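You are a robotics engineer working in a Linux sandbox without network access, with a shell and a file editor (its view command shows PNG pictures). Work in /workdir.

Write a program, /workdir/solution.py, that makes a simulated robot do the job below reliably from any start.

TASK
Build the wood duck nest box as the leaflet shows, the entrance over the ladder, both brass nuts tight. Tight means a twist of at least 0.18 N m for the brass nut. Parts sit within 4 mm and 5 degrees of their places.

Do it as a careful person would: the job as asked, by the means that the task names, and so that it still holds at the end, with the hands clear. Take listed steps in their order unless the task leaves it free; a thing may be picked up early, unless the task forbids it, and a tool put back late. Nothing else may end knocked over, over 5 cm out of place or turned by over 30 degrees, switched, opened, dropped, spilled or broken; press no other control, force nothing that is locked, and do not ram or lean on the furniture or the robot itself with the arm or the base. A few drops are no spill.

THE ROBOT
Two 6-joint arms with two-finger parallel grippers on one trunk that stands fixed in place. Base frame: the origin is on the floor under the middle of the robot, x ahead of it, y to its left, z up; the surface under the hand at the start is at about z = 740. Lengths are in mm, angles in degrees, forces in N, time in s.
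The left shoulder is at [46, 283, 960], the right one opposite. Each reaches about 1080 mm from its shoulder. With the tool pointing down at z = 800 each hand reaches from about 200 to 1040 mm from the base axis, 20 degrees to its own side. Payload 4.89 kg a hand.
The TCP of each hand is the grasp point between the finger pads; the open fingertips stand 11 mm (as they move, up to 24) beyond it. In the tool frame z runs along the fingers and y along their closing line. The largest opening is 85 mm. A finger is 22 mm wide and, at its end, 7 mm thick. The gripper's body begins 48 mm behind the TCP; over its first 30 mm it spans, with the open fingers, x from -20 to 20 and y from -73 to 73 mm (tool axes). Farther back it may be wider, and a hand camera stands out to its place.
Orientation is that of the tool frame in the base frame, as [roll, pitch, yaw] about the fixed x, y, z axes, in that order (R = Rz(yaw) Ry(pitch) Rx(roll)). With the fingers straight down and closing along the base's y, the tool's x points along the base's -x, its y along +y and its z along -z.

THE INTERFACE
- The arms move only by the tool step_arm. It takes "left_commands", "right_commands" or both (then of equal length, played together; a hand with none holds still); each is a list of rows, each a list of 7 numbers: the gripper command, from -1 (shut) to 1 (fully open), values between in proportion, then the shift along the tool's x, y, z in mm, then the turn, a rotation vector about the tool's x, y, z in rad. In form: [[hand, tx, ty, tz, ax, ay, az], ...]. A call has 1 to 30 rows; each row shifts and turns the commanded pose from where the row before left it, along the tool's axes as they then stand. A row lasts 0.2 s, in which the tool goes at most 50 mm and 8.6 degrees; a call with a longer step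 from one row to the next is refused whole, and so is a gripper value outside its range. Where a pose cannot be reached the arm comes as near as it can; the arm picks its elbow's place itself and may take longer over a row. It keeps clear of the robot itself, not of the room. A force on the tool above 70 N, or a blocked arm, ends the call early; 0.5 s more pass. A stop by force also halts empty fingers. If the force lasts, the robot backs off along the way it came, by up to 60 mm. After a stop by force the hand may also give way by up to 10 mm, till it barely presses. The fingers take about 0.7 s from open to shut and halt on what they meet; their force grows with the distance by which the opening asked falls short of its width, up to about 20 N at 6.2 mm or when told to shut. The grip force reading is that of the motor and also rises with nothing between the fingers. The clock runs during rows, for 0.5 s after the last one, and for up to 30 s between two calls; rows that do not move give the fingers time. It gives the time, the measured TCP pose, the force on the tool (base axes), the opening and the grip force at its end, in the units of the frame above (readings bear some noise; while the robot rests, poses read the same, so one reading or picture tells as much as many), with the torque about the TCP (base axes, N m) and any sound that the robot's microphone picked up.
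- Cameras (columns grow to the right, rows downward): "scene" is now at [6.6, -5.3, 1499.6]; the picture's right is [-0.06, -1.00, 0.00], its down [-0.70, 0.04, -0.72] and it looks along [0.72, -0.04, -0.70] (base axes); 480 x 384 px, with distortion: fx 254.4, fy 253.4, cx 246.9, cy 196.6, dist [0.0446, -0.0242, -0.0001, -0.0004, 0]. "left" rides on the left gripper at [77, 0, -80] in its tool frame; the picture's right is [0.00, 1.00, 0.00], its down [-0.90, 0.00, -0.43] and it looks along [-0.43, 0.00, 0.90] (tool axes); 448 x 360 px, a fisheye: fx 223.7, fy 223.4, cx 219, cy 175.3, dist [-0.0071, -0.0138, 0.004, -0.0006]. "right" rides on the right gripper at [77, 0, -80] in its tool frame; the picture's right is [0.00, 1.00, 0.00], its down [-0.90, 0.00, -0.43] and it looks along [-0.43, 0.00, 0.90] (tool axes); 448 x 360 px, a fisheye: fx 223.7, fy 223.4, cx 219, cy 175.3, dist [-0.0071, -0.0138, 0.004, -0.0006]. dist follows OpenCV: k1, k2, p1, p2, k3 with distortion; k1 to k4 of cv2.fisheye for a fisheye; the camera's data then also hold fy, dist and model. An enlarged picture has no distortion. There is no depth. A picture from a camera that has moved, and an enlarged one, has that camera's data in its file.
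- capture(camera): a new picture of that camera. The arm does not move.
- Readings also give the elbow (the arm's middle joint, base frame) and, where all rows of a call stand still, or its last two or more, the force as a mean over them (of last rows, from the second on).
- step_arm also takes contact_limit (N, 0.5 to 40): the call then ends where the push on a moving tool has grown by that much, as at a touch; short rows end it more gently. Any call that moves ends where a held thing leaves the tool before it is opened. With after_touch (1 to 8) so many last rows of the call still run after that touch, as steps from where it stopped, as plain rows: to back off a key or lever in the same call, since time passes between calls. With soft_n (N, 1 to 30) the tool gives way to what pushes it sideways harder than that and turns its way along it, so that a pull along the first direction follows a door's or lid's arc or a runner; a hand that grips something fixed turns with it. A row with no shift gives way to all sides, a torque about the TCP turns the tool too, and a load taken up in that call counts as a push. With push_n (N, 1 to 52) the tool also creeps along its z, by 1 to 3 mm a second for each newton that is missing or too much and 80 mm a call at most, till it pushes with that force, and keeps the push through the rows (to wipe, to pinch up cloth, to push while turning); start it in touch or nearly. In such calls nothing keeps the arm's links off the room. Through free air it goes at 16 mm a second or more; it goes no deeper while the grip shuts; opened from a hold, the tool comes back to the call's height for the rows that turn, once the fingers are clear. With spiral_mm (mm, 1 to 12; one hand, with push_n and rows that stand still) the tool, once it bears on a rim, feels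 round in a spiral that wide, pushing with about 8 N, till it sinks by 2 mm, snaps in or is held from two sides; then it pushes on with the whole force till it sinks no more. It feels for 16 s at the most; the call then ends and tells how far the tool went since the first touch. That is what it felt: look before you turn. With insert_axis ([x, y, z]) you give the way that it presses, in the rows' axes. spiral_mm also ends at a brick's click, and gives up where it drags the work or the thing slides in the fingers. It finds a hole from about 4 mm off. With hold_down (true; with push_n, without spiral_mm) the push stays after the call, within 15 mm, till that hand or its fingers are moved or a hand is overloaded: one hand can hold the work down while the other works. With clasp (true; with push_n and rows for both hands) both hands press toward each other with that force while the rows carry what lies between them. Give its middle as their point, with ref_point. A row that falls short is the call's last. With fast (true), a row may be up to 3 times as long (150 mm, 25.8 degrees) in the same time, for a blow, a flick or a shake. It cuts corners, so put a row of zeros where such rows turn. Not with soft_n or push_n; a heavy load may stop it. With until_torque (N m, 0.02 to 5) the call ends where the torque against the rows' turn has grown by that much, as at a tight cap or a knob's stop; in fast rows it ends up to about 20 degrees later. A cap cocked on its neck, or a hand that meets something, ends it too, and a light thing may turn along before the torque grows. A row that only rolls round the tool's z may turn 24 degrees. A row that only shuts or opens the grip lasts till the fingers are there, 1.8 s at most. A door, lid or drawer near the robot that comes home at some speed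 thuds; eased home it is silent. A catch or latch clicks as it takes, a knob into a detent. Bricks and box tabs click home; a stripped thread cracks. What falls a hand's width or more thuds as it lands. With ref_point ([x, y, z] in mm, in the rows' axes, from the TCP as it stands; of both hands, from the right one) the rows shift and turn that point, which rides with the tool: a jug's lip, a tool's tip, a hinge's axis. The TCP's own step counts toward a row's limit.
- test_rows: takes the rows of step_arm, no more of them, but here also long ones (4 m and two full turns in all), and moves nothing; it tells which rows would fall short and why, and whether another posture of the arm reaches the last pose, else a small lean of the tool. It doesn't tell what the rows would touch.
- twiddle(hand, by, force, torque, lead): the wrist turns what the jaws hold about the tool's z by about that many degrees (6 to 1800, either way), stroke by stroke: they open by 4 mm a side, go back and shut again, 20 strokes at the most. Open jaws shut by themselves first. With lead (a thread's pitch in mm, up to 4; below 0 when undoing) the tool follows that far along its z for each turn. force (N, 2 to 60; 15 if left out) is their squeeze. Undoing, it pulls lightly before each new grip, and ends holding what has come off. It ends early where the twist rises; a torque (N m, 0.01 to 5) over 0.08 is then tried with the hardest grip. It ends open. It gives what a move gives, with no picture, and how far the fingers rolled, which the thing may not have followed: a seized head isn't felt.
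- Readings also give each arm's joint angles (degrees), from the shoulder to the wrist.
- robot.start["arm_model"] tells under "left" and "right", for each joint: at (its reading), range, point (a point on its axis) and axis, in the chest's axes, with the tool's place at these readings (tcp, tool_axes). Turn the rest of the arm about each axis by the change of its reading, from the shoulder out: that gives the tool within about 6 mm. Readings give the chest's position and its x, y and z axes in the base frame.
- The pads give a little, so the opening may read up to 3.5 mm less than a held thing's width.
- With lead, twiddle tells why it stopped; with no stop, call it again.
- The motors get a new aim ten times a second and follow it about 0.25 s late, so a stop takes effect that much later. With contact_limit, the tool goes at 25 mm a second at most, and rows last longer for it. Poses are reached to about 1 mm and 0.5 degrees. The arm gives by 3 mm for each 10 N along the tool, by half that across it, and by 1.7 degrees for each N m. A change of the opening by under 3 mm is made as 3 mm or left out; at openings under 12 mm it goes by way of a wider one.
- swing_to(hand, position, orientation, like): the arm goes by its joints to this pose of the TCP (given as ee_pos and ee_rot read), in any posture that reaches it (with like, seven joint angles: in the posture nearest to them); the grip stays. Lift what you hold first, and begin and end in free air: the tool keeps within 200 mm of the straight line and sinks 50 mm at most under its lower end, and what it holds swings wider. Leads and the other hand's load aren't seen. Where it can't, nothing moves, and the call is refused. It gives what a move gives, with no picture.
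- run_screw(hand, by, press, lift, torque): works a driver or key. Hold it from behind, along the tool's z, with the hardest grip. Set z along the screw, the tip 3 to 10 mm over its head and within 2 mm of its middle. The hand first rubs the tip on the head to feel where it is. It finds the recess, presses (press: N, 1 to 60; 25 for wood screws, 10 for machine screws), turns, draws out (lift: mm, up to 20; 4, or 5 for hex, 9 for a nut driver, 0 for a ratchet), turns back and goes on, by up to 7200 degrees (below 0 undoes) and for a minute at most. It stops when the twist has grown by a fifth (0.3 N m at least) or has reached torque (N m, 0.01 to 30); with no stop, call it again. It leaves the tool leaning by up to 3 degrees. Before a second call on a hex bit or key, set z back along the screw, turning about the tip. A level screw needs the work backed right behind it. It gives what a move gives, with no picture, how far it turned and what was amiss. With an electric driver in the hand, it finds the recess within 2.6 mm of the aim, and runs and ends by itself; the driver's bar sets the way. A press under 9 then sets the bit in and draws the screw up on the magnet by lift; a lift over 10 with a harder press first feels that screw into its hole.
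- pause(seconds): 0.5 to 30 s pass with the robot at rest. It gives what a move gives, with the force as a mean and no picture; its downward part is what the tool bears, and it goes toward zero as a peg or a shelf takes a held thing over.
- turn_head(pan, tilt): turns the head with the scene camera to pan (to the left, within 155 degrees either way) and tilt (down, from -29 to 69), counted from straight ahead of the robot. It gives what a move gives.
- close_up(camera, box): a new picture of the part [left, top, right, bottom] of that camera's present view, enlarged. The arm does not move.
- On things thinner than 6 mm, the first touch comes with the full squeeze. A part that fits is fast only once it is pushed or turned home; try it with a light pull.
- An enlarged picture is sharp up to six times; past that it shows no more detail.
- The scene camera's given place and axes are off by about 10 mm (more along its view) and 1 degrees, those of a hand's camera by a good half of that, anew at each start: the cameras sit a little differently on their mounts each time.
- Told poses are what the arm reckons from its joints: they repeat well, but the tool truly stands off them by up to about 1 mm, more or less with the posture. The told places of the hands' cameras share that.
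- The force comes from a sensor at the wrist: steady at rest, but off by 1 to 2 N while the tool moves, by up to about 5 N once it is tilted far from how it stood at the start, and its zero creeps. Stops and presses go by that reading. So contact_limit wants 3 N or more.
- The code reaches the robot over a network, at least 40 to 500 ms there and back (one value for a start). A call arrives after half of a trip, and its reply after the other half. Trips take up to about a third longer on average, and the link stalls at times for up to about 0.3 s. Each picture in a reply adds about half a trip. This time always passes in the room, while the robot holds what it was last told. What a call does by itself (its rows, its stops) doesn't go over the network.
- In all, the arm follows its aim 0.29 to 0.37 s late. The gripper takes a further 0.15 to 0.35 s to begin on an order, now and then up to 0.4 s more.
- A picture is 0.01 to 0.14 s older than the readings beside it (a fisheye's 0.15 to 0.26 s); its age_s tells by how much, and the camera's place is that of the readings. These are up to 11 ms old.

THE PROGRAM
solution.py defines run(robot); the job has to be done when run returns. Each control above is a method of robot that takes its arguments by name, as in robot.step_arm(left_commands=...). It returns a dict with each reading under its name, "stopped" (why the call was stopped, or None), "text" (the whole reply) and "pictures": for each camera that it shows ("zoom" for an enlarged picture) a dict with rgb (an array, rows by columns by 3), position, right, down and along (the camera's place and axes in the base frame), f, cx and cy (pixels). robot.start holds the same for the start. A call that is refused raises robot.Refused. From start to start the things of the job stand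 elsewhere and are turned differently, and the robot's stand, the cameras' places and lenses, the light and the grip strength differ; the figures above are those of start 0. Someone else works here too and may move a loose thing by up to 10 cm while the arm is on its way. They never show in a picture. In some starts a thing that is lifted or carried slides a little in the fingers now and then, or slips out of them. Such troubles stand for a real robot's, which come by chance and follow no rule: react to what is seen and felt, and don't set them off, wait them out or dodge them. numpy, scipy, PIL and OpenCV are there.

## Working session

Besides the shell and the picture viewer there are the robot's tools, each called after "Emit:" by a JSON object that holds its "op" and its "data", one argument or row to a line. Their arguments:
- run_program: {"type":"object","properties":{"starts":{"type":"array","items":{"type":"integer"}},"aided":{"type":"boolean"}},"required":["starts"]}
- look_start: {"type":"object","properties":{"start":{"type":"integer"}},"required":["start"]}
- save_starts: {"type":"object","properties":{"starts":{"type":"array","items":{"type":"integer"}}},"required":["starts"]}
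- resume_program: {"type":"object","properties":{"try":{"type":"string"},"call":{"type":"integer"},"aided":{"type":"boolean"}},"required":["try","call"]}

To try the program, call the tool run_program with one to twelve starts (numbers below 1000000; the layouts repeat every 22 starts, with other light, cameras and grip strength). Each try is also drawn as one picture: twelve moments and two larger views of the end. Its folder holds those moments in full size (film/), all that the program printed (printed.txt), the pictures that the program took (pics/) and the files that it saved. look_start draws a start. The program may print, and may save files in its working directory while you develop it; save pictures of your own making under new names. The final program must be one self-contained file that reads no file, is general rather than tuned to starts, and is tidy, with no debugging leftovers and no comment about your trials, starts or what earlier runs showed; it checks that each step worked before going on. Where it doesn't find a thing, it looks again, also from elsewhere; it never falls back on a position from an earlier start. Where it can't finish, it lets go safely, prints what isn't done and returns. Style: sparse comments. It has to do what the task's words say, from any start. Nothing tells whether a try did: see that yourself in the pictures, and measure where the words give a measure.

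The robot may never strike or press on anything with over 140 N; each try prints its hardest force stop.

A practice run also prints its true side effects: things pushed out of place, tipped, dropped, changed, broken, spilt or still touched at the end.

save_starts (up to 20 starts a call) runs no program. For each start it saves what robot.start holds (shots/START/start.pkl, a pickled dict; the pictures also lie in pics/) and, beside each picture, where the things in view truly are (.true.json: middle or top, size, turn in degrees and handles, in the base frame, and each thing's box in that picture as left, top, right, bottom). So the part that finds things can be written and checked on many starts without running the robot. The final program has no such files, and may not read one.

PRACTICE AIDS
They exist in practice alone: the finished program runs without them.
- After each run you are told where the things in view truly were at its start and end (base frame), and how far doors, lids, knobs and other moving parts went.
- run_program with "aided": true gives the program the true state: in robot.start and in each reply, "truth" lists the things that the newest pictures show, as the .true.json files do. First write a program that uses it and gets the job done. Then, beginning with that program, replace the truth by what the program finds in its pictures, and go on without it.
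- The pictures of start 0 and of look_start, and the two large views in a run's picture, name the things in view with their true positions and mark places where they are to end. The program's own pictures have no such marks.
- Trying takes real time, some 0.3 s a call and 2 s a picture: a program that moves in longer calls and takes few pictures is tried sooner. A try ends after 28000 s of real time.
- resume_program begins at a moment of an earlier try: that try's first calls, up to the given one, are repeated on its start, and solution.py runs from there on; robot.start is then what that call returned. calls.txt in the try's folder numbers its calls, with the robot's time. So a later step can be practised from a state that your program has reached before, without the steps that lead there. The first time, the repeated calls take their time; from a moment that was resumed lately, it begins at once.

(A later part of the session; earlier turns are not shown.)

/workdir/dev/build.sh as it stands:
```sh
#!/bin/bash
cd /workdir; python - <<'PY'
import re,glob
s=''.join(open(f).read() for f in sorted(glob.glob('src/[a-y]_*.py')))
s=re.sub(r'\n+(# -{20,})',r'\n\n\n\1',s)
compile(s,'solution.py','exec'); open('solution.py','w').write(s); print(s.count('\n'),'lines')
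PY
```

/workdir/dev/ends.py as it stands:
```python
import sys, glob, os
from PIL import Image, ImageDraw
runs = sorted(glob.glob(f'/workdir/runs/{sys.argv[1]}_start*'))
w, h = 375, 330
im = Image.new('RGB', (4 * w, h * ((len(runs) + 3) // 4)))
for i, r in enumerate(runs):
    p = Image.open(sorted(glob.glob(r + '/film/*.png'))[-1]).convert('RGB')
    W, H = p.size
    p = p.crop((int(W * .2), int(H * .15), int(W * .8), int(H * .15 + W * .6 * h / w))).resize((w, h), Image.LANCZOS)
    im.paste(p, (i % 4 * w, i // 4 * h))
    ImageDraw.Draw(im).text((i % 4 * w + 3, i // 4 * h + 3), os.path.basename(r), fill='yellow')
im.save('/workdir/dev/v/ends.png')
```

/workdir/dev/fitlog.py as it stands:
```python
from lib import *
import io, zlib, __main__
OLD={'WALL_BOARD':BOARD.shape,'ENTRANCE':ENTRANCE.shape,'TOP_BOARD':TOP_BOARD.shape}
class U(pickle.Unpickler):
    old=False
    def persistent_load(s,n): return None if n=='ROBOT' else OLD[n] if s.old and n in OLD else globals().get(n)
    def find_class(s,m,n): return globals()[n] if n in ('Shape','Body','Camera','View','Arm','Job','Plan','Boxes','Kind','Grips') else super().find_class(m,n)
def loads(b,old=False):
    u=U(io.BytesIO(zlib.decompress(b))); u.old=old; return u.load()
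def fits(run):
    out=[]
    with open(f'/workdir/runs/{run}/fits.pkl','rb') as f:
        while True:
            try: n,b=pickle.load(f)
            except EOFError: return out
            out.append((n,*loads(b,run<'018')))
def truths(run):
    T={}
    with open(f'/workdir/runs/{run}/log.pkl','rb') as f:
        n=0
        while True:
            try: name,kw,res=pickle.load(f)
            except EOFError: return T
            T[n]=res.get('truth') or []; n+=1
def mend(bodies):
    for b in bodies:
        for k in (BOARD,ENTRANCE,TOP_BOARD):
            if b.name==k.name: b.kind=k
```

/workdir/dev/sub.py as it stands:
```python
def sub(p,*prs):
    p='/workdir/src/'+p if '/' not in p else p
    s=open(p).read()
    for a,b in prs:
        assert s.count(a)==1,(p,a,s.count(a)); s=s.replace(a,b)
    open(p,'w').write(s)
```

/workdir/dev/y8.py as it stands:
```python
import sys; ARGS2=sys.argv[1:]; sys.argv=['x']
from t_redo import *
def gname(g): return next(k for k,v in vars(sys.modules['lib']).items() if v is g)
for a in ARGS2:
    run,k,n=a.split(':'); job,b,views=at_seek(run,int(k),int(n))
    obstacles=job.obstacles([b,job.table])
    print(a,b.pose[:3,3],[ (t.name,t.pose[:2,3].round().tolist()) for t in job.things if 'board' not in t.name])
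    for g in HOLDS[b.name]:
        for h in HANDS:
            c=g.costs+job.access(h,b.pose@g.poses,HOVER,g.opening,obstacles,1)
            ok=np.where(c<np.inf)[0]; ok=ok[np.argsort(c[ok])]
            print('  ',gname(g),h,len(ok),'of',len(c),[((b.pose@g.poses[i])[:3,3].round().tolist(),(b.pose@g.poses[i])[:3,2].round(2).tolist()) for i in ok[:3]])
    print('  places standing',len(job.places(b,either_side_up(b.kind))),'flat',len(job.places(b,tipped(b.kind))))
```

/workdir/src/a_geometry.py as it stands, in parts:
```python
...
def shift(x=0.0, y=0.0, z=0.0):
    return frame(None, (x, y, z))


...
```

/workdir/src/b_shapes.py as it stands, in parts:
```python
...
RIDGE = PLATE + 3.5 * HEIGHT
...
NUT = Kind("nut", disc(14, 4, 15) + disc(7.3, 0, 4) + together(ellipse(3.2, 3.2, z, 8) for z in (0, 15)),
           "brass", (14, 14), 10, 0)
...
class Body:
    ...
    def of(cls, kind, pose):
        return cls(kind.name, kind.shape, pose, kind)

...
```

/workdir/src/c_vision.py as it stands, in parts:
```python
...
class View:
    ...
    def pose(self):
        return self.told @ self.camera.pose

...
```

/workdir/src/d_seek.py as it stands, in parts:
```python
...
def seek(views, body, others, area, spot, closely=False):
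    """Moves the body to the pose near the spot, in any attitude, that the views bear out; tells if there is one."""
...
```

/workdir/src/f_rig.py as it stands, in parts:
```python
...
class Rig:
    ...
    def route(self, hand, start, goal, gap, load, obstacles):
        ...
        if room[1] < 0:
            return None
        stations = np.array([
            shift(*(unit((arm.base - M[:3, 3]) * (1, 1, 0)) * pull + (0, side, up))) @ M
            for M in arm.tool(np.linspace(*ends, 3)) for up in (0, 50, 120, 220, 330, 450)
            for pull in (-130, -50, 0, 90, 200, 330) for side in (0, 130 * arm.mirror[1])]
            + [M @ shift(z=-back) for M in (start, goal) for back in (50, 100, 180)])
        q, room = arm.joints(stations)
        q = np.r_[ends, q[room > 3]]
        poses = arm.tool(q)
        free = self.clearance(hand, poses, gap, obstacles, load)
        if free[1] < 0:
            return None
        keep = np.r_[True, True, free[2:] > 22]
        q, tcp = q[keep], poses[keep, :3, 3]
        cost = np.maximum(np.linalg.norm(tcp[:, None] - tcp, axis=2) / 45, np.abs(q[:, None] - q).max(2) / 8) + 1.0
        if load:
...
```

```bash
cd /workdir/dev; cat > z16.py <<'EOF'
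from fitlog import *
for n in (423,430):
  views,body,others,area,spot=loads(open(f'../runs/030_start155/seek{n}.bin','rb').read())
  job=loads(open('../runs/030_start155/check23.bin','rb').read())[2]
  inst=Body.of(NUT,job.box.pose@shift(*job.studs['right'],RIDGE+24)); print(inst.pose[:3,3])
  print(seek(views,body,others+[inst],area,spot,n==430),body.pose[:3,3],body.pose[:3,2])
EOF
python z16.py; python y8.py 030_start153:22:445; python t_redo.py 030_start153:22:445 029_start145:23:424 029_start145:23:436 029_start145:23:473 029_start152:22:69 2>&1 | cut -c1-400
```

```text
[ 681.33  -98.54 1168.  ]
False [ 743.16 -127.75  740.  ] [-0.  0.  1.]
[ 681.33  -98.54 1168.  ]
False [ 680.11  -99.79 1164.38] [ 0.06 -0.08  1.  ]
030_start153:22:445 [ 704.15 -295.74  763.76] [('rack', [739.0, 385.0]), ('rack', [739.0, -286.0]), ('floor', [678.0, 31.0]), ('leaflet', [1145.0, 109.0]), ('nut', [882.0, 595.0]), ('nut', [704.0, -296.0])]
   NUT_GRIPS left 0 of 1008 []
   NUT_GRIPS right 0 of 1008 []
   BOSS_GRIPS left 0 of 528 []
   BOSS_GRIPS right 0 of 528 []
   FACE_GRIPS left 0 of 432 []
   FACE_GRIPS right 4 of 432 [([721.0, -286.0, 783.0], [-0.49, -0.08, -0.87]), ([721.0, -286.0, 782.0], [-0.7, -0.11, -0.71]), ([715.0, -286.0, 787.0], [-0.25, -0.05, -0.97])]
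  places standing 504 flat 6144
030_start153:22:445 OK 6 s nut:r x-18 t30 r58/39 c2/32 | nut:r x0 t40 r55/20 c11/40->924,-172,180 | nut:r x0 t0 r11/1 c9/9
029_start145:23:424 OK 6 s nut:l x6 t41 r46/26 c2/21 | nut:l x0 t40 r30/21 c20/19->888,148,0 | nut:l x0 t0 r45/20 c8/9
029_start145:23:436 OK 10 s nut:l x2 t10 r68/36 c4/34->888,148,180 | nut:l x7 t50 r25/33 c11/21 | nut:l x0 t40 r30/21 c20/19->888,148,0 | nut:l x0 t0 r45/20 c8/9
029_start145:23:473 OK 8 s nut:l x-12 t1 r44/59 c40/40 | nut:l x0 t40 r30/21 c32/19->888,148,0 | nut:l x0 t0 r45/20 c8/9
029_start152:22:69 OK 10 s nut:r x7 t13 r58/34 c40/38 | nut:r x0 t40 r30/20 c3/17->884,-212,180 | nut:r x0 t0 r37/-10 c23/9
```

```bash
cd /workdir; cp -r src src_bak_1640; dev/build.sh; cp solution.py final_v2.py; awk 'length>120' solution.py | wc -l; python -m pyflakes solution.py 2>&1 | head; grep -n "open(\|pickle\|truth" solution.py | head; cd dev; timeout 500 python t_plan.py 2>&1 | grep -v "^    " | cut -c1-150
```

```text
2127 lines
0
python3.13: No module named pyflakes
006_start0 y0 0 OK sim 576 s, 227 calls, 48 pics, cpu 10, low 5.2 []
006_start2 y0 100 OK sim 551 s, 217 calls, 46 pics, cpu 9, low 6.5 []
006_start4 y0 150 OK sim 560 s, 221 calls, 46 pics, cpu 8, low 4.6 []
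007_start1 y0 0 OK sim 560 s, 222 calls, 46 pics, cpu 7, low 7.0 []
007_start5 y0 50 OK sim 580 s, 227 calls, 48 pics, cpu 10, low 10.1 []
007_start7 y0 0 OK sim 562 s, 222 calls, 46 pics, cpu 7, low 8.5 []
007_start9 y0 50 OK sim 556 s, 220 calls, 46 pics, cpu 8, low 7.1 []
007_start10 y0 0 OK sim 590 s, 232 calls, 50 pics, cpu 12, low 7.0 []
007_start12 y0 100 OK sim 561 s, 220 calls, 46 pics, cpu 10, low 12.0 []
007_start13 y0 50 OK sim 569 s, 225 calls, 48 pics, cpu 10, low 7.6 []
007_start14 y0 0 OK sim 584 s, 230 calls, 48 pics, cpu 9, low 10.0 []
007_start15 y0 0 OK sim 567 s, 222 calls, 46 pics, cpu 8, low 3.6 []
007_start16 y0 150 OK sim 549 s, 219 calls, 46 pics, cpu 10, low 3.6 []
007_start17 y0 50 OK sim 577 s, 227 calls, 48 pics, cpu 11, low 4.1 []
007_start18 y0 -50 OK sim 586 s, 228 calls, 48 pics, cpu 10, low 11.4 []
```

```bash
cd /workdir/dev; python - <<'EOF'
from sub import sub
sub('f_rig.py',('q = np.r_[ends, q[room > 3]]','q = np.r_[ends, q[room > 5]]'))
EOF
timeout 500 python t_plan.py 2>&1 | grep -v "^    " | cut -c1-150; cd ..; dev/build.sh; cp solution.py final_v2.py; cp src/* src_bak_1640/
```

```text
006_start0 y0 0 OK sim 576 s, 227 calls, 48 pics, cpu 10, low 5.2 []
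006_start2 y0 100 OK sim 551 s, 217 calls, 46 pics, cpu 9, low 6.5 []
006_start4 y0 150 OK sim 560 s, 221 calls, 46 pics, cpu 8, low 5.0 []
007_start1 y0 0 OK sim 560 s, 222 calls, 46 pics, cpu 7, low 7.0 []
007_start5 y0 50 OK sim 580 s, 227 calls, 48 pics, cpu 10, low 10.1 []
007_start7 y0 0 OK sim 562 s, 222 calls, 46 pics, cpu 7, low 8.5 []
007_start9 y0 50 OK sim 556 s, 220 calls, 46 pics, cpu 8, low 7.1 []
007_start10 y0 0 OK sim 590 s, 232 calls, 50 pics, cpu 12, low 7.0 []
007_start12 y0 100 OK sim 565 s, 221 calls, 46 pics, cpu 10, low 12.0 []
007_start13 y0 50 OK sim 569 s, 225 calls, 48 pics, cpu 10, low 7.6 []
007_start14 y0 0 OK sim 584 s, 230 calls, 48 pics, cpu 9, low 10.0 []
007_start15 y0 0 OK sim 570 s, 223 calls, 46 pics, cpu 8, low 19.7 []
007_start16 y0 150 OK sim 550 s, 219 calls, 46 pics, cpu 10, low 5.0 []
007_start17 y0 50 OK sim 578 s, 227 calls, 48 pics, cpu 10, low 13.8 []
007_start18 y0 -50 OK sim 586 s, 228 calls, 48 pics, cpu 9, low 11.4 []
2127 lines
```

Emit:
{"op": "run_program", "data": {
  "starts": [165,166,167,168,169,170,171,172,173,174,175,176]
}}

```text
start 165: the program ran to its end; ended at 1383 s after 435 calls; force stops 0; side effects: none; picture: runs/031_start165/film.png
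truly, at the start (base frame, mm): nest box floor middle [815.0, 0.0, 777.0], turned -90.0 degrees; wall board middle [740.0, 247.0, 804.0], turned 0.0 degrees; wall board middle [740.0, -247.0, 804.0], turned 0.0 degrees; wall board middle [740.0, 291.0, 804.0], turned 0.0 degrees; wall board middle [740.0, -291.0, 804.0], turned 0.0 degrees; wall board middle [740.0, 335.0, 804.0], turned 0.0 degrees; wall board middle [740.0, -335.0, 804.0], turned 0.0 degrees; wall board middle [740.0, 379.0, 804.0], turned 0.0 degrees; wall board middle [740.0, -379.0, 804.0], turned 0.0 degrees; entrance board middle [740.0, 203.0, 804.0], turned 0.0 degrees; wall board middle [740.0, -203.0, 804.0], turned 0.0 degrees; wall board middle [740.0, 423.0, 804.0], turned 0.0 degrees; wall board middle [740.0, -423.0, 804.0], turned 0.0 degrees; top board middle [740.0, 467.0, 795.0], turned 0.0 degrees; top board middle [740.0, -467.0, 795.0], turned 0.0 degrees; duckling ladder middle [632.0, -46.0, 749.0], turned 6.0 degrees
truly, at the end (base frame, mm): nest box floor middle [683.0, -1.0, 777.0], turned -180.0 degrees; wall board middle [682.0, 97.0, 814.0], turned 0.0 degrees; wall board middle [584.0, -1.0, 869.0], turned 90.0 degrees; wall board middle [780.0, 0.0, 869.0], turned 90.0 degrees; wall board middle [683.0, -98.0, 924.0], turned 0.0 degrees; wall board middle [682.0, 98.0, 924.0], turned 0.0 degrees; wall board middle [585.0, -1.0, 979.0], turned 91.0 degrees; wall board middle [780.0, 1.0, 979.0], turned -90.0 degrees; wall board middle [683.0, -98.0, 1034.0], turned 0.0 degrees; entrance board middle [682.0, 97.0, 1034.0], turned 0.0 degrees; wall board middle [683.0, -98.0, 814.0], turned 0.0 degrees; wall board middle [780.0, 0.0, 1089.0], turned -89.0 degrees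; wall board middle [585.0, 0.0, 1089.0], turned 90.0 degrees; top board middle [681.0, 98.0, 1135.0], turned 0.0 degrees; top board middle [684.0, -98.0, 1135.0], turned 0.0 degrees; duckling ladder middle [683.0, 75.0, 859.0], turned 0.0 degrees
the nut slipped out of the left hand: trying again
the wall board slipped out of the left hand: trying again
the roof half is not where it was: trying again
the nut slipped out of the left hand: trying again
the nut slipped out of the left hand: trying again
The nest box is built and both nuts are tight.

start 166: the program ran to its end; ended at 1098 s after 334 calls; force stops 0; side effects: none; picture: runs/031_start166/film.png
truly, at the start (base frame, mm): nest box floor middle [875.0, 105.0, 777.0], turned -107.0 degrees; wall board middle [740.0, 347.0, 804.0], turned 0.0 degrees; wall board middle [740.0, -147.0, 804.0], turned 0.0 degrees; wall board middle [740.0, 391.0, 804.0], turned 0.0 degrees; wall board middle [740.0, -191.0, 804.0], turned 0.0 degrees; wall board middle [740.0, 435.0, 804.0], turned 0.0 degrees; wall board middle [740.0, -235.0, 804.0], turned 0.0 degrees; wall board middle [740.0, 479.0, 804.0], turned 0.0 degrees; wall board middle [740.0, -279.0, 804.0], turned 0.0 degrees; entrance board middle [740.0, 303.0, 804.0], turned 0.0 degrees; wall board middle [740.0, -103.0, 804.0], turned 0.0 degrees; wall board middle [740.0, 523.0, 804.0], turned 0.0 degrees; wall board middle [740.0, -323.0, 804.0], turned 0.0 degrees; top board middle [740.0, 567.0, 795.0], turned 0.0 degrees; top board middle [740.0, -367.0, 795.0], turned 0.0 degrees; duckling ladder middle [636.0, 100.0, 749.0], turned 0.0 degrees
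truly, at the end (base frame, mm): nest box floor middle [682.0, 62.0, 777.0], turned -179.0 degrees; wall board middle [679.0, 160.0, 814.0], turned 1.0 degrees; wall board middle [584.0, 60.0, 869.0], turned 91.0 degrees; wall board middle [779.0, 64.0, 869.0], turned 91.0 degrees; wall board middle [683.0, -35.0, 924.0], turned 1.0 degrees; wall board middle [680.0, 160.0, 924.0], turned 1.0 degrees; wall board middle [584.0, 61.0, 979.0], turned 91.0 degrees; wall board middle [779.0, 64.0, 979.0], turned -89.0 degrees; wall board middle [682.0, -35.0, 1034.0], turned 1.0 degrees; entrance board middle [679.0, 160.0, 1034.0], turned 1.0 degrees; wall board middle [683.0, -35.0, 814.0], turned 1.0 degrees; wall board middle [778.0, 63.0, 1089.0], turned -89.0 degrees; wall board middle [583.0, 62.0, 1089.0], turned 91.0 degrees; top board middle [678.0, 160.0, 1135.0], turned 0.0 degrees; top board middle [682.0, -34.0, 1135.0], turned 0.0 degrees; duckling ladder middle [681.0, 137.0, 859.0], turned 1.0 degrees
The nest box is built and both nuts are tight.

start 167: the program ran to its end; ended at 1040 s after 333 calls; force stops 0; side effects: none; picture: runs/031_start167/film.png
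truly, at the start (base frame, mm): nest box floor middle [891.0, 46.0, 777.0], turned -108.0 degrees; wall board middle [740.0, 297.0, 804.0], turned 0.0 degrees; wall board middle [740.0, -197.0, 804.0], turned 0.0 degrees; wall board middle [740.0, 341.0, 804.0], turned 0.0 degrees; wall board middle [740.0, -241.0, 804.0], turned 0.0 degrees; wall board middle [740.0, 385.0, 804.0], turned 0.0 degrees; wall board middle [740.0, -285.0, 804.0], turned 0.0 degrees; wall board middle [740.0, 429.0, 804.0], turned 0.0 degrees; wall board middle [740.0, -329.0, 804.0], turned 0.0 degrees; entrance board middle [740.0, 253.0, 804.0], turned 0.0 degrees; wall board middle [740.0, -153.0, 804.0], turned 0.0 degrees; wall board middle [740.0, 473.0, 804.0], turned 0.0 degrees; wall board middle [740.0, -373.0, 804.0], turned 0.0 degrees; top board middle [740.0, 517.0, 795.0], turned 0.0 degrees; top board middle [740.0, -417.0, 795.0], turned 0.0 degrees; duckling ladder middle [668.0, 40.0, 749.0], turned -14.0 degrees
truly, at the end (base frame, mm): nest box floor middle [685.0, 28.0, 777.0], turned 180.0 degrees; wall board middle [685.0, 126.0, 814.0], turned 0.0 degrees; wall board middle [588.0, 29.0, 869.0], turned 90.0 degrees; wall board middle [783.0, 28.0, 869.0], turned 90.0 degrees; wall board middle [685.0, -69.0, 924.0], turned 0.0 degrees; wall board middle [685.0, 126.0, 924.0], turned 0.0 degrees; wall board middle [588.0, 29.0, 979.0], turned 90.0 degrees; wall board middle [783.0, 28.0, 979.0], turned -90.0 degrees; wall board middle [685.0, -69.0, 1034.0], turned -1.0 degrees; entrance board middle [686.0, 126.0, 1034.0], turned 0.0 degrees; wall board middle [684.0, -69.0, 814.0], turned 0.0 degrees; wall board middle [783.0, 27.0, 1089.0], turned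 -91.0 degrees; wall board middle [588.0, 30.0, 1089.0], turned 89.0 degrees; top board middle [687.0, 126.0, 1135.0], turned -1.0 degrees; top board middle [684.0, -68.0, 1135.0], turned -1.0 degrees; duckling ladder middle [686.0, 104.0, 859.0], turned 0.0 degrees
The nest box is built and both nuts are tight.

start 168: the program ran to its end; ended at 1023 s after 332 calls; force stops 0; side effects: none; picture: runs/031_start168/film.png
truly, at the start (base frame, mm): nest box floor middle [991.0, -16.0, 777.0], turned 169.0 degrees; wall board middle [740.0, 247.0, 804.0], turned 0.0 degrees; wall board middle [740.0, -247.0, 804.0], turned 0.0 degrees; wall board middle [740.0, 291.0, 804.0], turned 0.0 degrees; wall board middle [740.0, -291.0, 804.0], turned 0.0 degrees; wall board middle [740.0, 335.0, 804.0], turned 0.0 degrees; wall board middle [740.0, -335.0, 804.0], turned 0.0 degrees; wall board middle [740.0, 379.0, 804.0], turned 0.0 degrees; wall board middle [740.0, -379.0, 804.0], turned 0.0 degrees; entrance board middle [740.0, 203.0, 804.0], turned 0.0 degrees; wall board middle [740.0, -203.0, 804.0], turned 0.0 degrees; wall board middle [740.0, 423.0, 804.0], turned 0.0 degrees; wall board middle [740.0, -423.0, 804.0], turned 0.0 degrees; top board middle [740.0, 467.0, 795.0], turned 0.0 degrees; top board middle [740.0, -467.0, 795.0], turned 0.0 degrees; duckling ladder middle [700.0, 24.0, 749.0], turned -10.0 degrees
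truly, at the end (base frame, mm): nest box floor middle [682.0, 0.0, 777.0], turned -180.0 degrees; wall board middle [683.0, 98.0, 814.0], turned 0.0 degrees; wall board middle [780.0, 0.0, 869.0], turned 90.0 degrees; wall board middle [585.0, 1.0, 869.0], turned 90.0 degrees; wall board middle [683.0, -97.0, 924.0], turned 0.0 degrees; wall board middle [683.0, 98.0, 924.0], turned 0.0 degrees; wall board middle [780.0, 0.0, 979.0], turned 90.0 degrees; wall board middle [585.0, 0.0, 979.0], turned -90.0 degrees; wall board middle [683.0, -98.0, 1034.0], turned 0.0 degrees; entrance board middle [683.0, 97.0, 1034.0], turned 0.0 degrees; wall board middle [682.0, -97.0, 814.0], turned 0.0 degrees; wall board middle [585.0, 0.0, 1089.0], turned -90.0 degrees; wall board middle [780.0, 0.0, 1089.0], turned 90.0 degrees; top board middle [682.0, 97.0, 1135.0], turned 0.0 degrees; top board middle [683.0, -98.0, 1135.0], turned 0.0 degrees; duckling ladder middle [682.0, 75.0, 859.0], turned 1.0 degrees
The nest box is built and both nuts are tight.

start 169: the program ran to its end; ended at 1061 s after 341 calls; force stops 0; side effects: none; picture: runs/031_start169/film.png
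truly, at the start (base frame, mm): nest box floor middle [916.0, 7.0, 777.0], turned 13.0 degrees; wall board middle [740.0, 247.0, 804.0], turned 0.0 degrees; wall board middle [740.0, -247.0, 804.0], turned 0.0 degrees; wall board middle [740.0, 291.0, 804.0], turned 0.0 degrees; wall board middle [740.0, -291.0, 804.0], turned 0.0 degrees; wall board middle [740.0, 335.0, 804.0], turned 0.0 degrees; wall board middle [740.0, -335.0, 804.0], turned 0.0 degrees; wall board middle [740.0, 379.0, 804.0], turned 0.0 degrees; wall board middle [740.0, -379.0, 804.0], turned 0.0 degrees; entrance board middle [740.0, 203.0, 804.0], turned 0.0 degrees; wall board middle [740.0, -203.0, 804.0], turned 0.0 degrees; wall board middle [740.0, 423.0, 804.0], turned 0.0 degrees; wall board middle [740.0, -423.0, 804.0], turned 0.0 degrees; top board middle [740.0, 467.0, 795.0], turned 0.0 degrees; top board middle [740.0, -467.0, 795.0], turned 0.0 degrees; duckling ladder middle [702.0, -9.0, 749.0], turned 1.0 degrees
truly, at the end (base frame, mm): nest box floor middle [683.0, 1.0, 777.0], turned 179.0 degrees; wall board middle [684.0, 98.0, 814.0], turned -1.0 degrees; wall board middle [780.0, -1.0, 869.0], turned 89.0 degrees; wall board middle [585.0, 2.0, 869.0], turned 89.0 degrees; wall board middle [682.0, -97.0, 924.0], turned -1.0 degrees; wall board middle [683.0, 99.0, 924.0], turned -1.0 degrees; wall board middle [780.0, 0.0, 979.0], turned 89.0 degrees; wall board middle [585.0, 2.0, 979.0], turned -91.0 degrees; wall board middle [682.0, -96.0, 1034.0], turned -1.0 degrees; entrance board middle [684.0, 99.0, 1034.0], turned -1.0 degrees; wall board middle [682.0, -97.0, 814.0], turned -1.0 degrees; wall board middle [586.0, 4.0, 1089.0], turned -91.0 degrees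; wall board middle [781.0, 0.0, 1089.0], turned 89.0 degrees; top board middle [685.0, 100.0, 1135.0], turned -1.0 degrees; top board middle [682.0, -95.0, 1135.0], turned -1.0 degrees; duckling ladder middle [684.0, 75.0, 859.0], turned 179.0 degrees
the left hand missed the nut: trying again
The nest box is built and both nuts are tight.

start 170: the program ran to its end; ended at 1488 s after 498 calls; force stops 0; side effects: nest board40 on the floor; picture: runs/031_start170/film.png
truly, at the start (base frame, mm): nest box floor middle [982.0, 118.0, 777.0], turned -85.0 degrees; wall board middle [740.0, 397.0, 804.0], turned 0.0 degrees; wall board middle [740.0, -97.0, 804.0], turned 0.0 degrees; wall board middle [740.0, 441.0, 804.0], turned 0.0 degrees; wall board middle [740.0, -141.0, 804.0], turned 0.0 degrees; wall board middle [740.0, 485.0, 804.0], turned 0.0 degrees; wall board middle [740.0, -185.0, 804.0], turned 0.0 degrees; wall board middle [740.0, 529.0, 804.0], turned 0.0 degrees; wall board middle [740.0, -229.0, 804.0], turned 0.0 degrees; entrance board middle [740.0, 353.0, 804.0], turned 0.0 degrees; wall board middle [740.0, -53.0, 804.0], turned 0.0 degrees; wall board middle [740.0, 573.0, 804.0], turned 0.0 degrees; wall board middle [740.0, -273.0, 804.0], turned 0.0 degrees; top board middle [740.0, 617.0, 795.0], turned 0.0 degrees; top board middle [740.0, -317.0, 795.0], turned 0.0 degrees; duckling ladder middle [685.0, 222.0, 749.0], turned -5.0 degrees
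truly, at the end (base frame, mm): nest box floor middle [669.0, 93.0, 777.0], turned -175.0 degrees; wall board middle [659.0, 189.0, 814.0], turned 5.0 degrees; wall board middle [572.0, 82.0, 869.0], turned 96.0 degrees; wall board middle [766.0, 101.0, 869.0], turned 96.0 degrees; wall board middle [679.0, -6.0, 924.0], turned 6.0 degrees; wall board middle [659.0, 188.0, 924.0], turned 5.0 degrees; wall board middle [567.0, 112.0, 998.0], turned 94.0 degrees; wall board middle [766.0, 99.0, 979.0], turned -84.0 degrees; wall board middle [740.0, -229.0, 804.0], turned 0.0 degrees; entrance board middle [95.0, 1063.0, 8.0], turned 156.0 degrees; wall board middle [678.0, -5.0, 814.0], turned 5.0 degrees; wall board middle [725.0, 572.0, 804.0], turned 0.0 degrees; wall board middle [740.0, -273.0, 804.0], turned 0.0 degrees; top board middle [746.0, 616.0, 795.0], turned 1.0 degrees; top board middle [740.0, -317.0, 795.0], turned 0.0 degrees; duckling ladder middle [663.0, 162.0, 859.0], turned 5.0 degrees
the left hand missed the nut: trying again
the wall board is not seen in its place: trying again
the wall board slipped out of the left hand: trying again
the wall board does not go home: trying again
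the wall board is not seen in its place: trying again
the entrance board does not go home: trying again
the entrance board does not go home: trying again
the entrance board does not go home: trying again
the entrance board does not go home: trying again
the entrance board slipped out of the left hand: trying again
the entrance board is out of reach: trying again
Stopped: the entrance board was not found. Not done: front wall 3, back wall 3, a side wall 3, a side wall 3, the left top board, the right top board, a roof half, a roof half, the batten, the right nut, the left nut.

start 171: the program ran to its end; ended at 1344 s after 406 calls; force stops 0; side effects: none; picture: runs/031_start171/film.png
truly, at the start (base frame, mm): nest box floor middle [861.0, 89.0, 777.0], turned -178.0 degrees; wall board middle [740.0, 297.0, 804.0], turned 0.0 degrees; wall board middle [740.0, -197.0, 804.0], turned 0.0 degrees; wall board middle [740.0, 341.0, 804.0], turned 0.0 degrees; wall board middle [740.0, -241.0, 804.0], turned 0.0 degrees; wall board middle [740.0, 385.0, 804.0], turned 0.0 degrees; wall board middle [740.0, -285.0, 804.0], turned 0.0 degrees; wall board middle [740.0, 429.0, 804.0], turned 0.0 degrees; wall board middle [740.0, -329.0, 804.0], turned 0.0 degrees; entrance board middle [740.0, 253.0, 804.0], turned 0.0 degrees; wall board middle [740.0, -153.0, 804.0], turned 0.0 degrees; wall board middle [740.0, 473.0, 804.0], turned 0.0 degrees; wall board middle [740.0, -373.0, 804.0], turned 0.0 degrees; top board middle [740.0, 517.0, 795.0], turned 0.0 degrees; top board middle [740.0, -417.0, 795.0], turned 0.0 degrees; duckling ladder middle [662.0, 16.0, 749.0], turned -1.0 degrees
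truly, at the end (base frame, mm): nest box floor middle [681.0, 28.0, 777.0], turned 180.0 degrees; wall board middle [682.0, 125.0, 814.0], turned 0.0 degrees; wall board middle [584.0, 27.0, 869.0], turned 90.0 degrees; wall board middle [779.0, 28.0, 869.0], turned 90.0 degrees; wall board middle [682.0, -70.0, 924.0], turned 0.0 degrees; wall board middle [682.0, 125.0, 924.0], turned 0.0 degrees; wall board middle [584.0, 27.0, 979.0], turned 90.0 degrees; wall board middle [779.0, 27.0, 979.0], turned -90.0 degrees; wall board middle [682.0, -70.0, 1034.0], turned 0.0 degrees; entrance board middle [681.0, 125.0, 1034.0], turned 0.0 degrees; wall board middle [681.0, -70.0, 814.0], turned 0.0 degrees; wall board middle [779.0, 27.0, 1089.0], turned -90.0 degrees; wall board middle [584.0, 27.0, 1089.0], turned 90.0 degrees; top board middle [681.0, 124.0, 1135.0], turned 0.0 degrees; top board middle [682.0, -70.0, 1135.0], turned 0.0 degrees; duckling ladder middle [682.0, 104.0, 859.0], turned 180.0 degrees
the left hand missed the nut: trying again
the batten slipped out of the right hand: trying again
the nut slipped out of the left hand: trying again
The nest box is built and both nuts are tight.

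start 172: the program ran to its end; ended at 1083 s after 348 calls; force stops 0; side effects: none; picture: runs/031_start172/film.png
truly, at the start (base frame, mm): nest box floor middle [859.0, -59.0, 777.0], turned 9.0 degrees; wall board middle [740.0, 197.0, 804.0], turned 0.0 degrees; wall board middle [740.0, -297.0, 804.0], turned 0.0 degrees; wall board middle [740.0, 241.0, 804.0], turned 0.0 degrees; wall board middle [740.0, -341.0, 804.0], turned 0.0 degrees; wall board middle [740.0, 285.0, 804.0], turned 0.0 degrees; wall board middle [740.0, -385.0, 804.0], turned 0.0 degrees; wall board middle [740.0, 329.0, 804.0], turned 0.0 degrees; wall board middle [740.0, -429.0, 804.0], turned 0.0 degrees; entrance board middle [740.0, 153.0, 804.0], turned 0.0 degrees; wall board middle [740.0, -253.0, 804.0], turned 0.0 degrees; wall board middle [740.0, 373.0, 804.0], turned 0.0 degrees; wall board middle [740.0, -473.0, 804.0], turned 0.0 degrees; top board middle [740.0, 417.0, 795.0], turned 0.0 degrees; top board middle [740.0, -517.0, 795.0], turned 0.0 degrees; duckling ladder middle [636.0, -41.0, 749.0], turned 0.0 degrees
truly, at the end (base frame, mm): nest box floor middle [683.0, -51.0, 777.0], turned 179.0 degrees; wall board middle [684.0, 46.0, 814.0], turned 0.0 degrees; wall board middle [781.0, -52.0, 869.0], turned 90.0 degrees; wall board middle [586.0, -51.0, 869.0], turned 90.0 degrees; wall board middle [684.0, -149.0, 924.0], turned 0.0 degrees; wall board middle [684.0, 46.0, 924.0], turned 0.0 degrees; wall board middle [781.0, -51.0, 979.0], turned 90.0 degrees; wall board middle [586.0, -51.0, 979.0], turned -90.0 degrees; wall board middle [683.0, -148.0, 1034.0], turned -1.0 degrees; entrance board middle [685.0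, 47.0, 1034.0], turned -1.0 degrees; wall board middle [683.0, -148.0, 814.0], turned 0.0 degrees; wall board middle [586.0, -49.0, 1089.0], turned -91.0 degrees; wall board middle [782.0, -52.0, 1089.0], turned 89.0 degrees; top board middle [686.0, 46.0, 1135.0], turned -1.0 degrees; top board middle [683.0, -148.0, 1135.0], turned -1.0 degrees; duckling ladder middle [684.0, 25.0, 859.0], turned -1.0 degrees
the roof half is not where it was: trying again
The nest box is built and both nuts are tight.

start 173: the program ran to its end; ended at 1200 s after 348 calls; force stops 0; side effects: none; picture: runs/031_start173/film.png
truly, at the start (base frame, mm): nest box floor middle [856.0, 10.0, 777.0], turned -95.0 degrees; wall board middle [740.0, 247.0, 804.0], turned 0.0 degrees; wall board middle [740.0, -247.0, 804.0], turned 0.0 degrees; wall board middle [740.0, 291.0, 804.0], turned 0.0 degrees; wall board middle [740.0, -291.0, 804.0], turned 0.0 degrees; wall board middle [740.0, 335.0, 804.0], turned 0.0 degrees; wall board middle [740.0, -335.0, 804.0], turned 0.0 degrees; wall board middle [740.0, 379.0, 804.0], turned 0.0 degrees; wall board middle [740.0, -379.0, 804.0], turned 0.0 degrees; entrance board middle [740.0, 203.0, 804.0], turned 0.0 degrees; wall board middle [740.0, -203.0, 804.0], turned 0.0 degrees; wall board middle [740.0, 423.0, 804.0], turned 0.0 degrees; wall board middle [740.0, -423.0, 804.0], turned 0.0 degrees; top board middle [740.0, 467.0, 795.0], turned 0.0 degrees; top board middle [740.0, -467.0, 795.0], turned 0.0 degrees; duckling ladder middle [665.0, 16.0, 749.0], turned -9.0 degrees
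truly, at the end (base frame, mm): nest box floor middle [680.0, 0.0, 777.0], turned -180.0 degrees; wall board middle [679.0, 97.0, 814.0], turned 0.0 degrees; wall board middle [777.0, 0.0, 869.0], turned 90.0 degrees; wall board middle [581.0, 0.0, 869.0], turned 90.0 degrees; wall board middle [680.0, -98.0, 924.0], turned 0.0 degrees; wall board middle [679.0, 97.0, 924.0], turned 0.0 degrees; wall board middle [777.0, 0.0, 979.0], turned 90.0 degrees; wall board middle [581.0, 0.0, 979.0], turned -90.0 degrees; wall board middle [680.0, -98.0, 1034.0], turned 0.0 degrees; entrance board middle [679.0, 97.0, 1034.0], turned 0.0 degrees; wall board middle [679.0, -98.0, 814.0], turned 0.0 degrees; wall board middle [582.0, -1.0, 1089.0], turned -90.0 degrees; wall board middle [777.0, -1.0, 1089.0], turned 90.0 degrees; top board middle [679.0, 96.0, 1135.0], turned 0.0 degrees; top board middle [680.0, -99.0, 1135.0], turned 0.0 degrees; duckling ladder middle [680.0, 74.0, 859.0], turned 0.0 degrees
the wall board slipped out of the right hand: trying again
the left hand missed the roof half: trying again
The nest box is built and both nuts are tight.

start 174: the program ran to its end; ended at 1071 s after 345 calls; force stops 0; side effects: none; picture: runs/031_start174/film.png
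truly, at the start (base frame, mm): nest box floor middle [1039.0, 27.0, 777.0], turned 173.0 degrees; wall board middle [740.0, 347.0, 804.0], turned 0.0 degrees; wall board middle [740.0, -147.0, 804.0], turned 0.0 degrees; wall board middle [740.0, 391.0, 804.0], turned 0.0 degrees; wall board middle [740.0, -191.0, 804.0], turned 0.0 degrees; wall board middle [740.0, 435.0, 804.0], turned 0.0 degrees; wall board middle [740.0, -235.0, 804.0], turned 0.0 degrees; wall board middle [740.0, 479.0, 804.0], turned 0.0 degrees; wall board middle [740.0, -279.0, 804.0], turned 0.0 degrees; entrance board middle [740.0, 303.0, 804.0], turned 0.0 degrees; wall board middle [740.0, -103.0, 804.0], turned 0.0 degrees; wall board middle [740.0, 523.0, 804.0], turned 0.0 degrees; wall board middle [740.0, -323.0, 804.0], turned 0.0 degrees; top board middle [740.0, 567.0, 795.0], turned 0.0 degrees; top board middle [740.0, -367.0, 795.0], turned 0.0 degrees; duckling ladder middle [723.0, 37.0, 749.0], turned -14.0 degrees
truly, at the end (base frame, mm): nest box floor middle [683.0, 64.0, 777.0], turned -179.0 degrees; wall board middle [682.0, 161.0, 814.0], turned 0.0 degrees; wall board middle [585.0, 63.0, 869.0], turned 91.0 degrees; wall board middle [781.0, 64.0, 869.0], turned 91.0 degrees; wall board middle [684.0, -34.0, 924.0], turned 0.0 degrees; wall board middle [683.0, 161.0, 924.0], turned 0.0 degrees; wall board middle [586.0, 63.0, 979.0], turned 90.0 degrees; wall board middle [781.0, 63.0, 979.0], turned -90.0 degrees; wall board middle [683.0, -35.0, 1034.0], turned 0.0 degrees; entrance board middle [682.0, 160.0, 1034.0], turned 0.0 degrees; wall board middle [685.0, -34.0, 814.0], turned 0.0 degrees; wall board middle [780.0, 62.0, 1089.0], turned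 -89.0 degrees; wall board middle [585.0, 63.0, 1089.0], turned 91.0 degrees; top board middle [682.0, 160.0, 1135.0], turned 0.0 degrees; top board middle [683.0, -35.0, 1135.0], turned 0.0 degrees; duckling ladder middle [682.0, 139.0, 859.0], turned 1.0 degrees
The nest box is built and both nuts are tight.

start 175: the program ran to its end; ended at 1081 s after 347 calls; force stops 0; side effects: none; picture: runs/031_start175/film.png
truly, at the start (base frame, mm): nest box floor middle [840.0, 61.0, 777.0], turned -95.0 degrees; wall board middle [740.0, 297.0, 804.0], turned 0.0 degrees; wall board middle [740.0, -197.0, 804.0], turned 0.0 degrees; wall board middle [740.0, 341.0, 804.0], turned 0.0 degrees; wall board middle [740.0, -241.0, 804.0], turned 0.0 degrees; wall board middle [740.0, 385.0, 804.0], turned 0.0 degrees; wall board middle [740.0, -285.0, 804.0], turned 0.0 degrees; wall board middle [740.0, 429.0, 804.0], turned 0.0 degrees; wall board middle [740.0, -329.0, 804.0], turned 0.0 degrees; entrance board middle [740.0, 253.0, 804.0], turned 0.0 degrees; wall board middle [740.0, -153.0, 804.0], turned 0.0 degrees; wall board middle [740.0, 473.0, 804.0], turned 0.0 degrees; wall board middle [740.0, -373.0, 804.0], turned 0.0 degrees; top board middle [740.0, 517.0, 795.0], turned 0.0 degrees; top board middle [740.0, -417.0, 795.0], turned 0.0 degrees; duckling ladder middle [625.0, 41.0, 749.0], turned -3.0 degrees
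truly, at the end (base frame, mm): nest box floor middle [682.0, 31.0, 777.0], turned -179.0 degrees; wall board middle [680.0, 129.0, 814.0], turned 0.0 degrees; wall board middle [584.0, 30.0, 869.0], turned 91.0 degrees; wall board middle [779.0, 32.0, 869.0], turned 91.0 degrees; wall board middle [683.0, -67.0, 924.0], turned 1.0 degrees; wall board middle [680.0, 128.0, 924.0], turned 0.0 degrees; wall board middle [584.0, 30.0, 979.0], turned 91.0 degrees; wall board middle [779.0, 32.0, 979.0], turned -89.0 degrees; wall board middle [683.0, -67.0, 1034.0], turned 1.0 degrees; entrance board middle [680.0, 128.0, 1034.0], turned 1.0 degrees; wall board middle [683.0, -66.0, 814.0], turned 1.0 degrees; wall board middle [779.0, 32.0, 1089.0], turned -89.0 degrees; wall board middle [583.0, 29.0, 1089.0], turned 91.0 degrees; top board middle [679.0, 128.0, 1135.0], turned 1.0 degrees; top board middle [683.0, -67.0, 1135.0], turned 1.0 degrees; duckling ladder middle [681.0, 106.0, 859.0], turned 1.0 degrees
the right hand missed the ladder: trying again
the roof half is not where it was: trying again
The nest box is built and both nuts are tight.

start 176: the program ran to its end; ended at 1077 s after 326 calls; force stops 0; side effects: none; picture: runs/031_start176/film.png
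truly, at the start (base frame, mm): nest box floor middle [805.0, -7.0, 777.0], turned -90.0 degrees; wall board middle [740.0, 247.0, 804.0], turned 0.0 degrees; wall board middle [740.0, -247.0, 804.0], turned 0.0 degrees; wall board middle [740.0, 291.0, 804.0], turned 0.0 degrees; wall board middle [740.0, -291.0, 804.0], turned 0.0 degrees; wall board middle [740.0, 335.0, 804.0], turned 0.0 degrees; wall board middle [740.0, -335.0, 804.0], turned 0.0 degrees; wall board middle [740.0, 379.0, 804.0], turned 0.0 degrees; wall board middle [740.0, -379.0, 804.0], turned 0.0 degrees; entrance board middle [740.0, 203.0, 804.0], turned 0.0 degrees; wall board middle [740.0, -203.0, 804.0], turned 0.0 degrees; wall board middle [740.0, 423.0, 804.0], turned 0.0 degrees; wall board middle [740.0, -423.0, 804.0], turned 0.0 degrees; top board middle [740.0, 467.0, 795.0], turned 0.0 degrees; top board middle [740.0, -467.0, 795.0], turned 0.0 degrees; duckling ladder middle [619.0, 17.0, 749.0], turned -5.0 degrees
truly, at the end (base frame, mm): nest box floor middle [685.0, -1.0, 777.0], turned -179.0 degrees; wall board middle [684.0, 96.0, 814.0], turned 1.0 degrees; wall board middle [783.0, 0.0, 869.0], turned 91.0 degrees; wall board middle [588.0, -2.0, 869.0], turned 91.0 degrees; wall board middle [687.0, -99.0, 924.0], turned 1.0 degrees; wall board middle [683.0, 96.0, 924.0], turned 1.0 degrees; wall board middle [783.0, -1.0, 979.0], turned 91.0 degrees; wall board middle [588.0, -3.0, 979.0], turned -89.0 degrees; wall board middle [686.0, -100.0, 1034.0], turned 1.0 degrees; entrance board middle [683.0, 95.0, 1034.0], turned 1.0 degrees; wall board middle [686.0, -99.0, 814.0], turned 1.0 degrees; wall board middle [587.0, -4.0, 1089.0], turned -89.0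 degrees; wall board middle [782.0, -2.0, 1089.0], turned 91.0 degrees; top board middle [682.0, 94.0, 1135.0], turned 1.0 degrees; top board middle [685.0, -100.0, 1135.0], turned 1.0 degrees; duckling ladder middle [684.0, 74.0, 859.0], turned 1.0 degrees
The nest box is built and both nuts are tight.
```

```bash
cd /workdir; cmp solution.py final_v2.py && echo same; python dev/ends.py 031; ls runs/031_start170 runs/031_start170/pics | head -20; ls runs/031_start170/pics/*.png | wc -l; cat runs/031_start170/printed.txt | cut -c1-200
```

```text
same
runs/031_start170:
calls.txt
film
film.png
pics
printed.txt
solution.py

runs/031_start170/pics:
000_left.json
000_left.png
000_right.json
000_right.png
000_scene.json
000_scene.png
004_scene.json
004_scene.png
007_zoom.json
007_zoom.png
009_zoom.json
145
the left hand missed the nut: trying again
the wall board is not seen in its place: trying again
the wall board slipped out of the left hand: trying again
the wall board does not go home: trying again
the wall board is not seen in its place: trying again
the entrance board does not go home: trying again
the entrance board does not go home: trying again
the entrance board does not go home: trying again
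the entrance board does not go home: trying again
the entrance board slipped out of the left hand: trying again
the entrance board is out of reach: trying again
Stopped: the entrance board was not found. Not done: front wall 3, back wall 3, a side wall 3, a side wall 3, the left top board, the right top board, a roof half, a roof half, the batten, the right n
```

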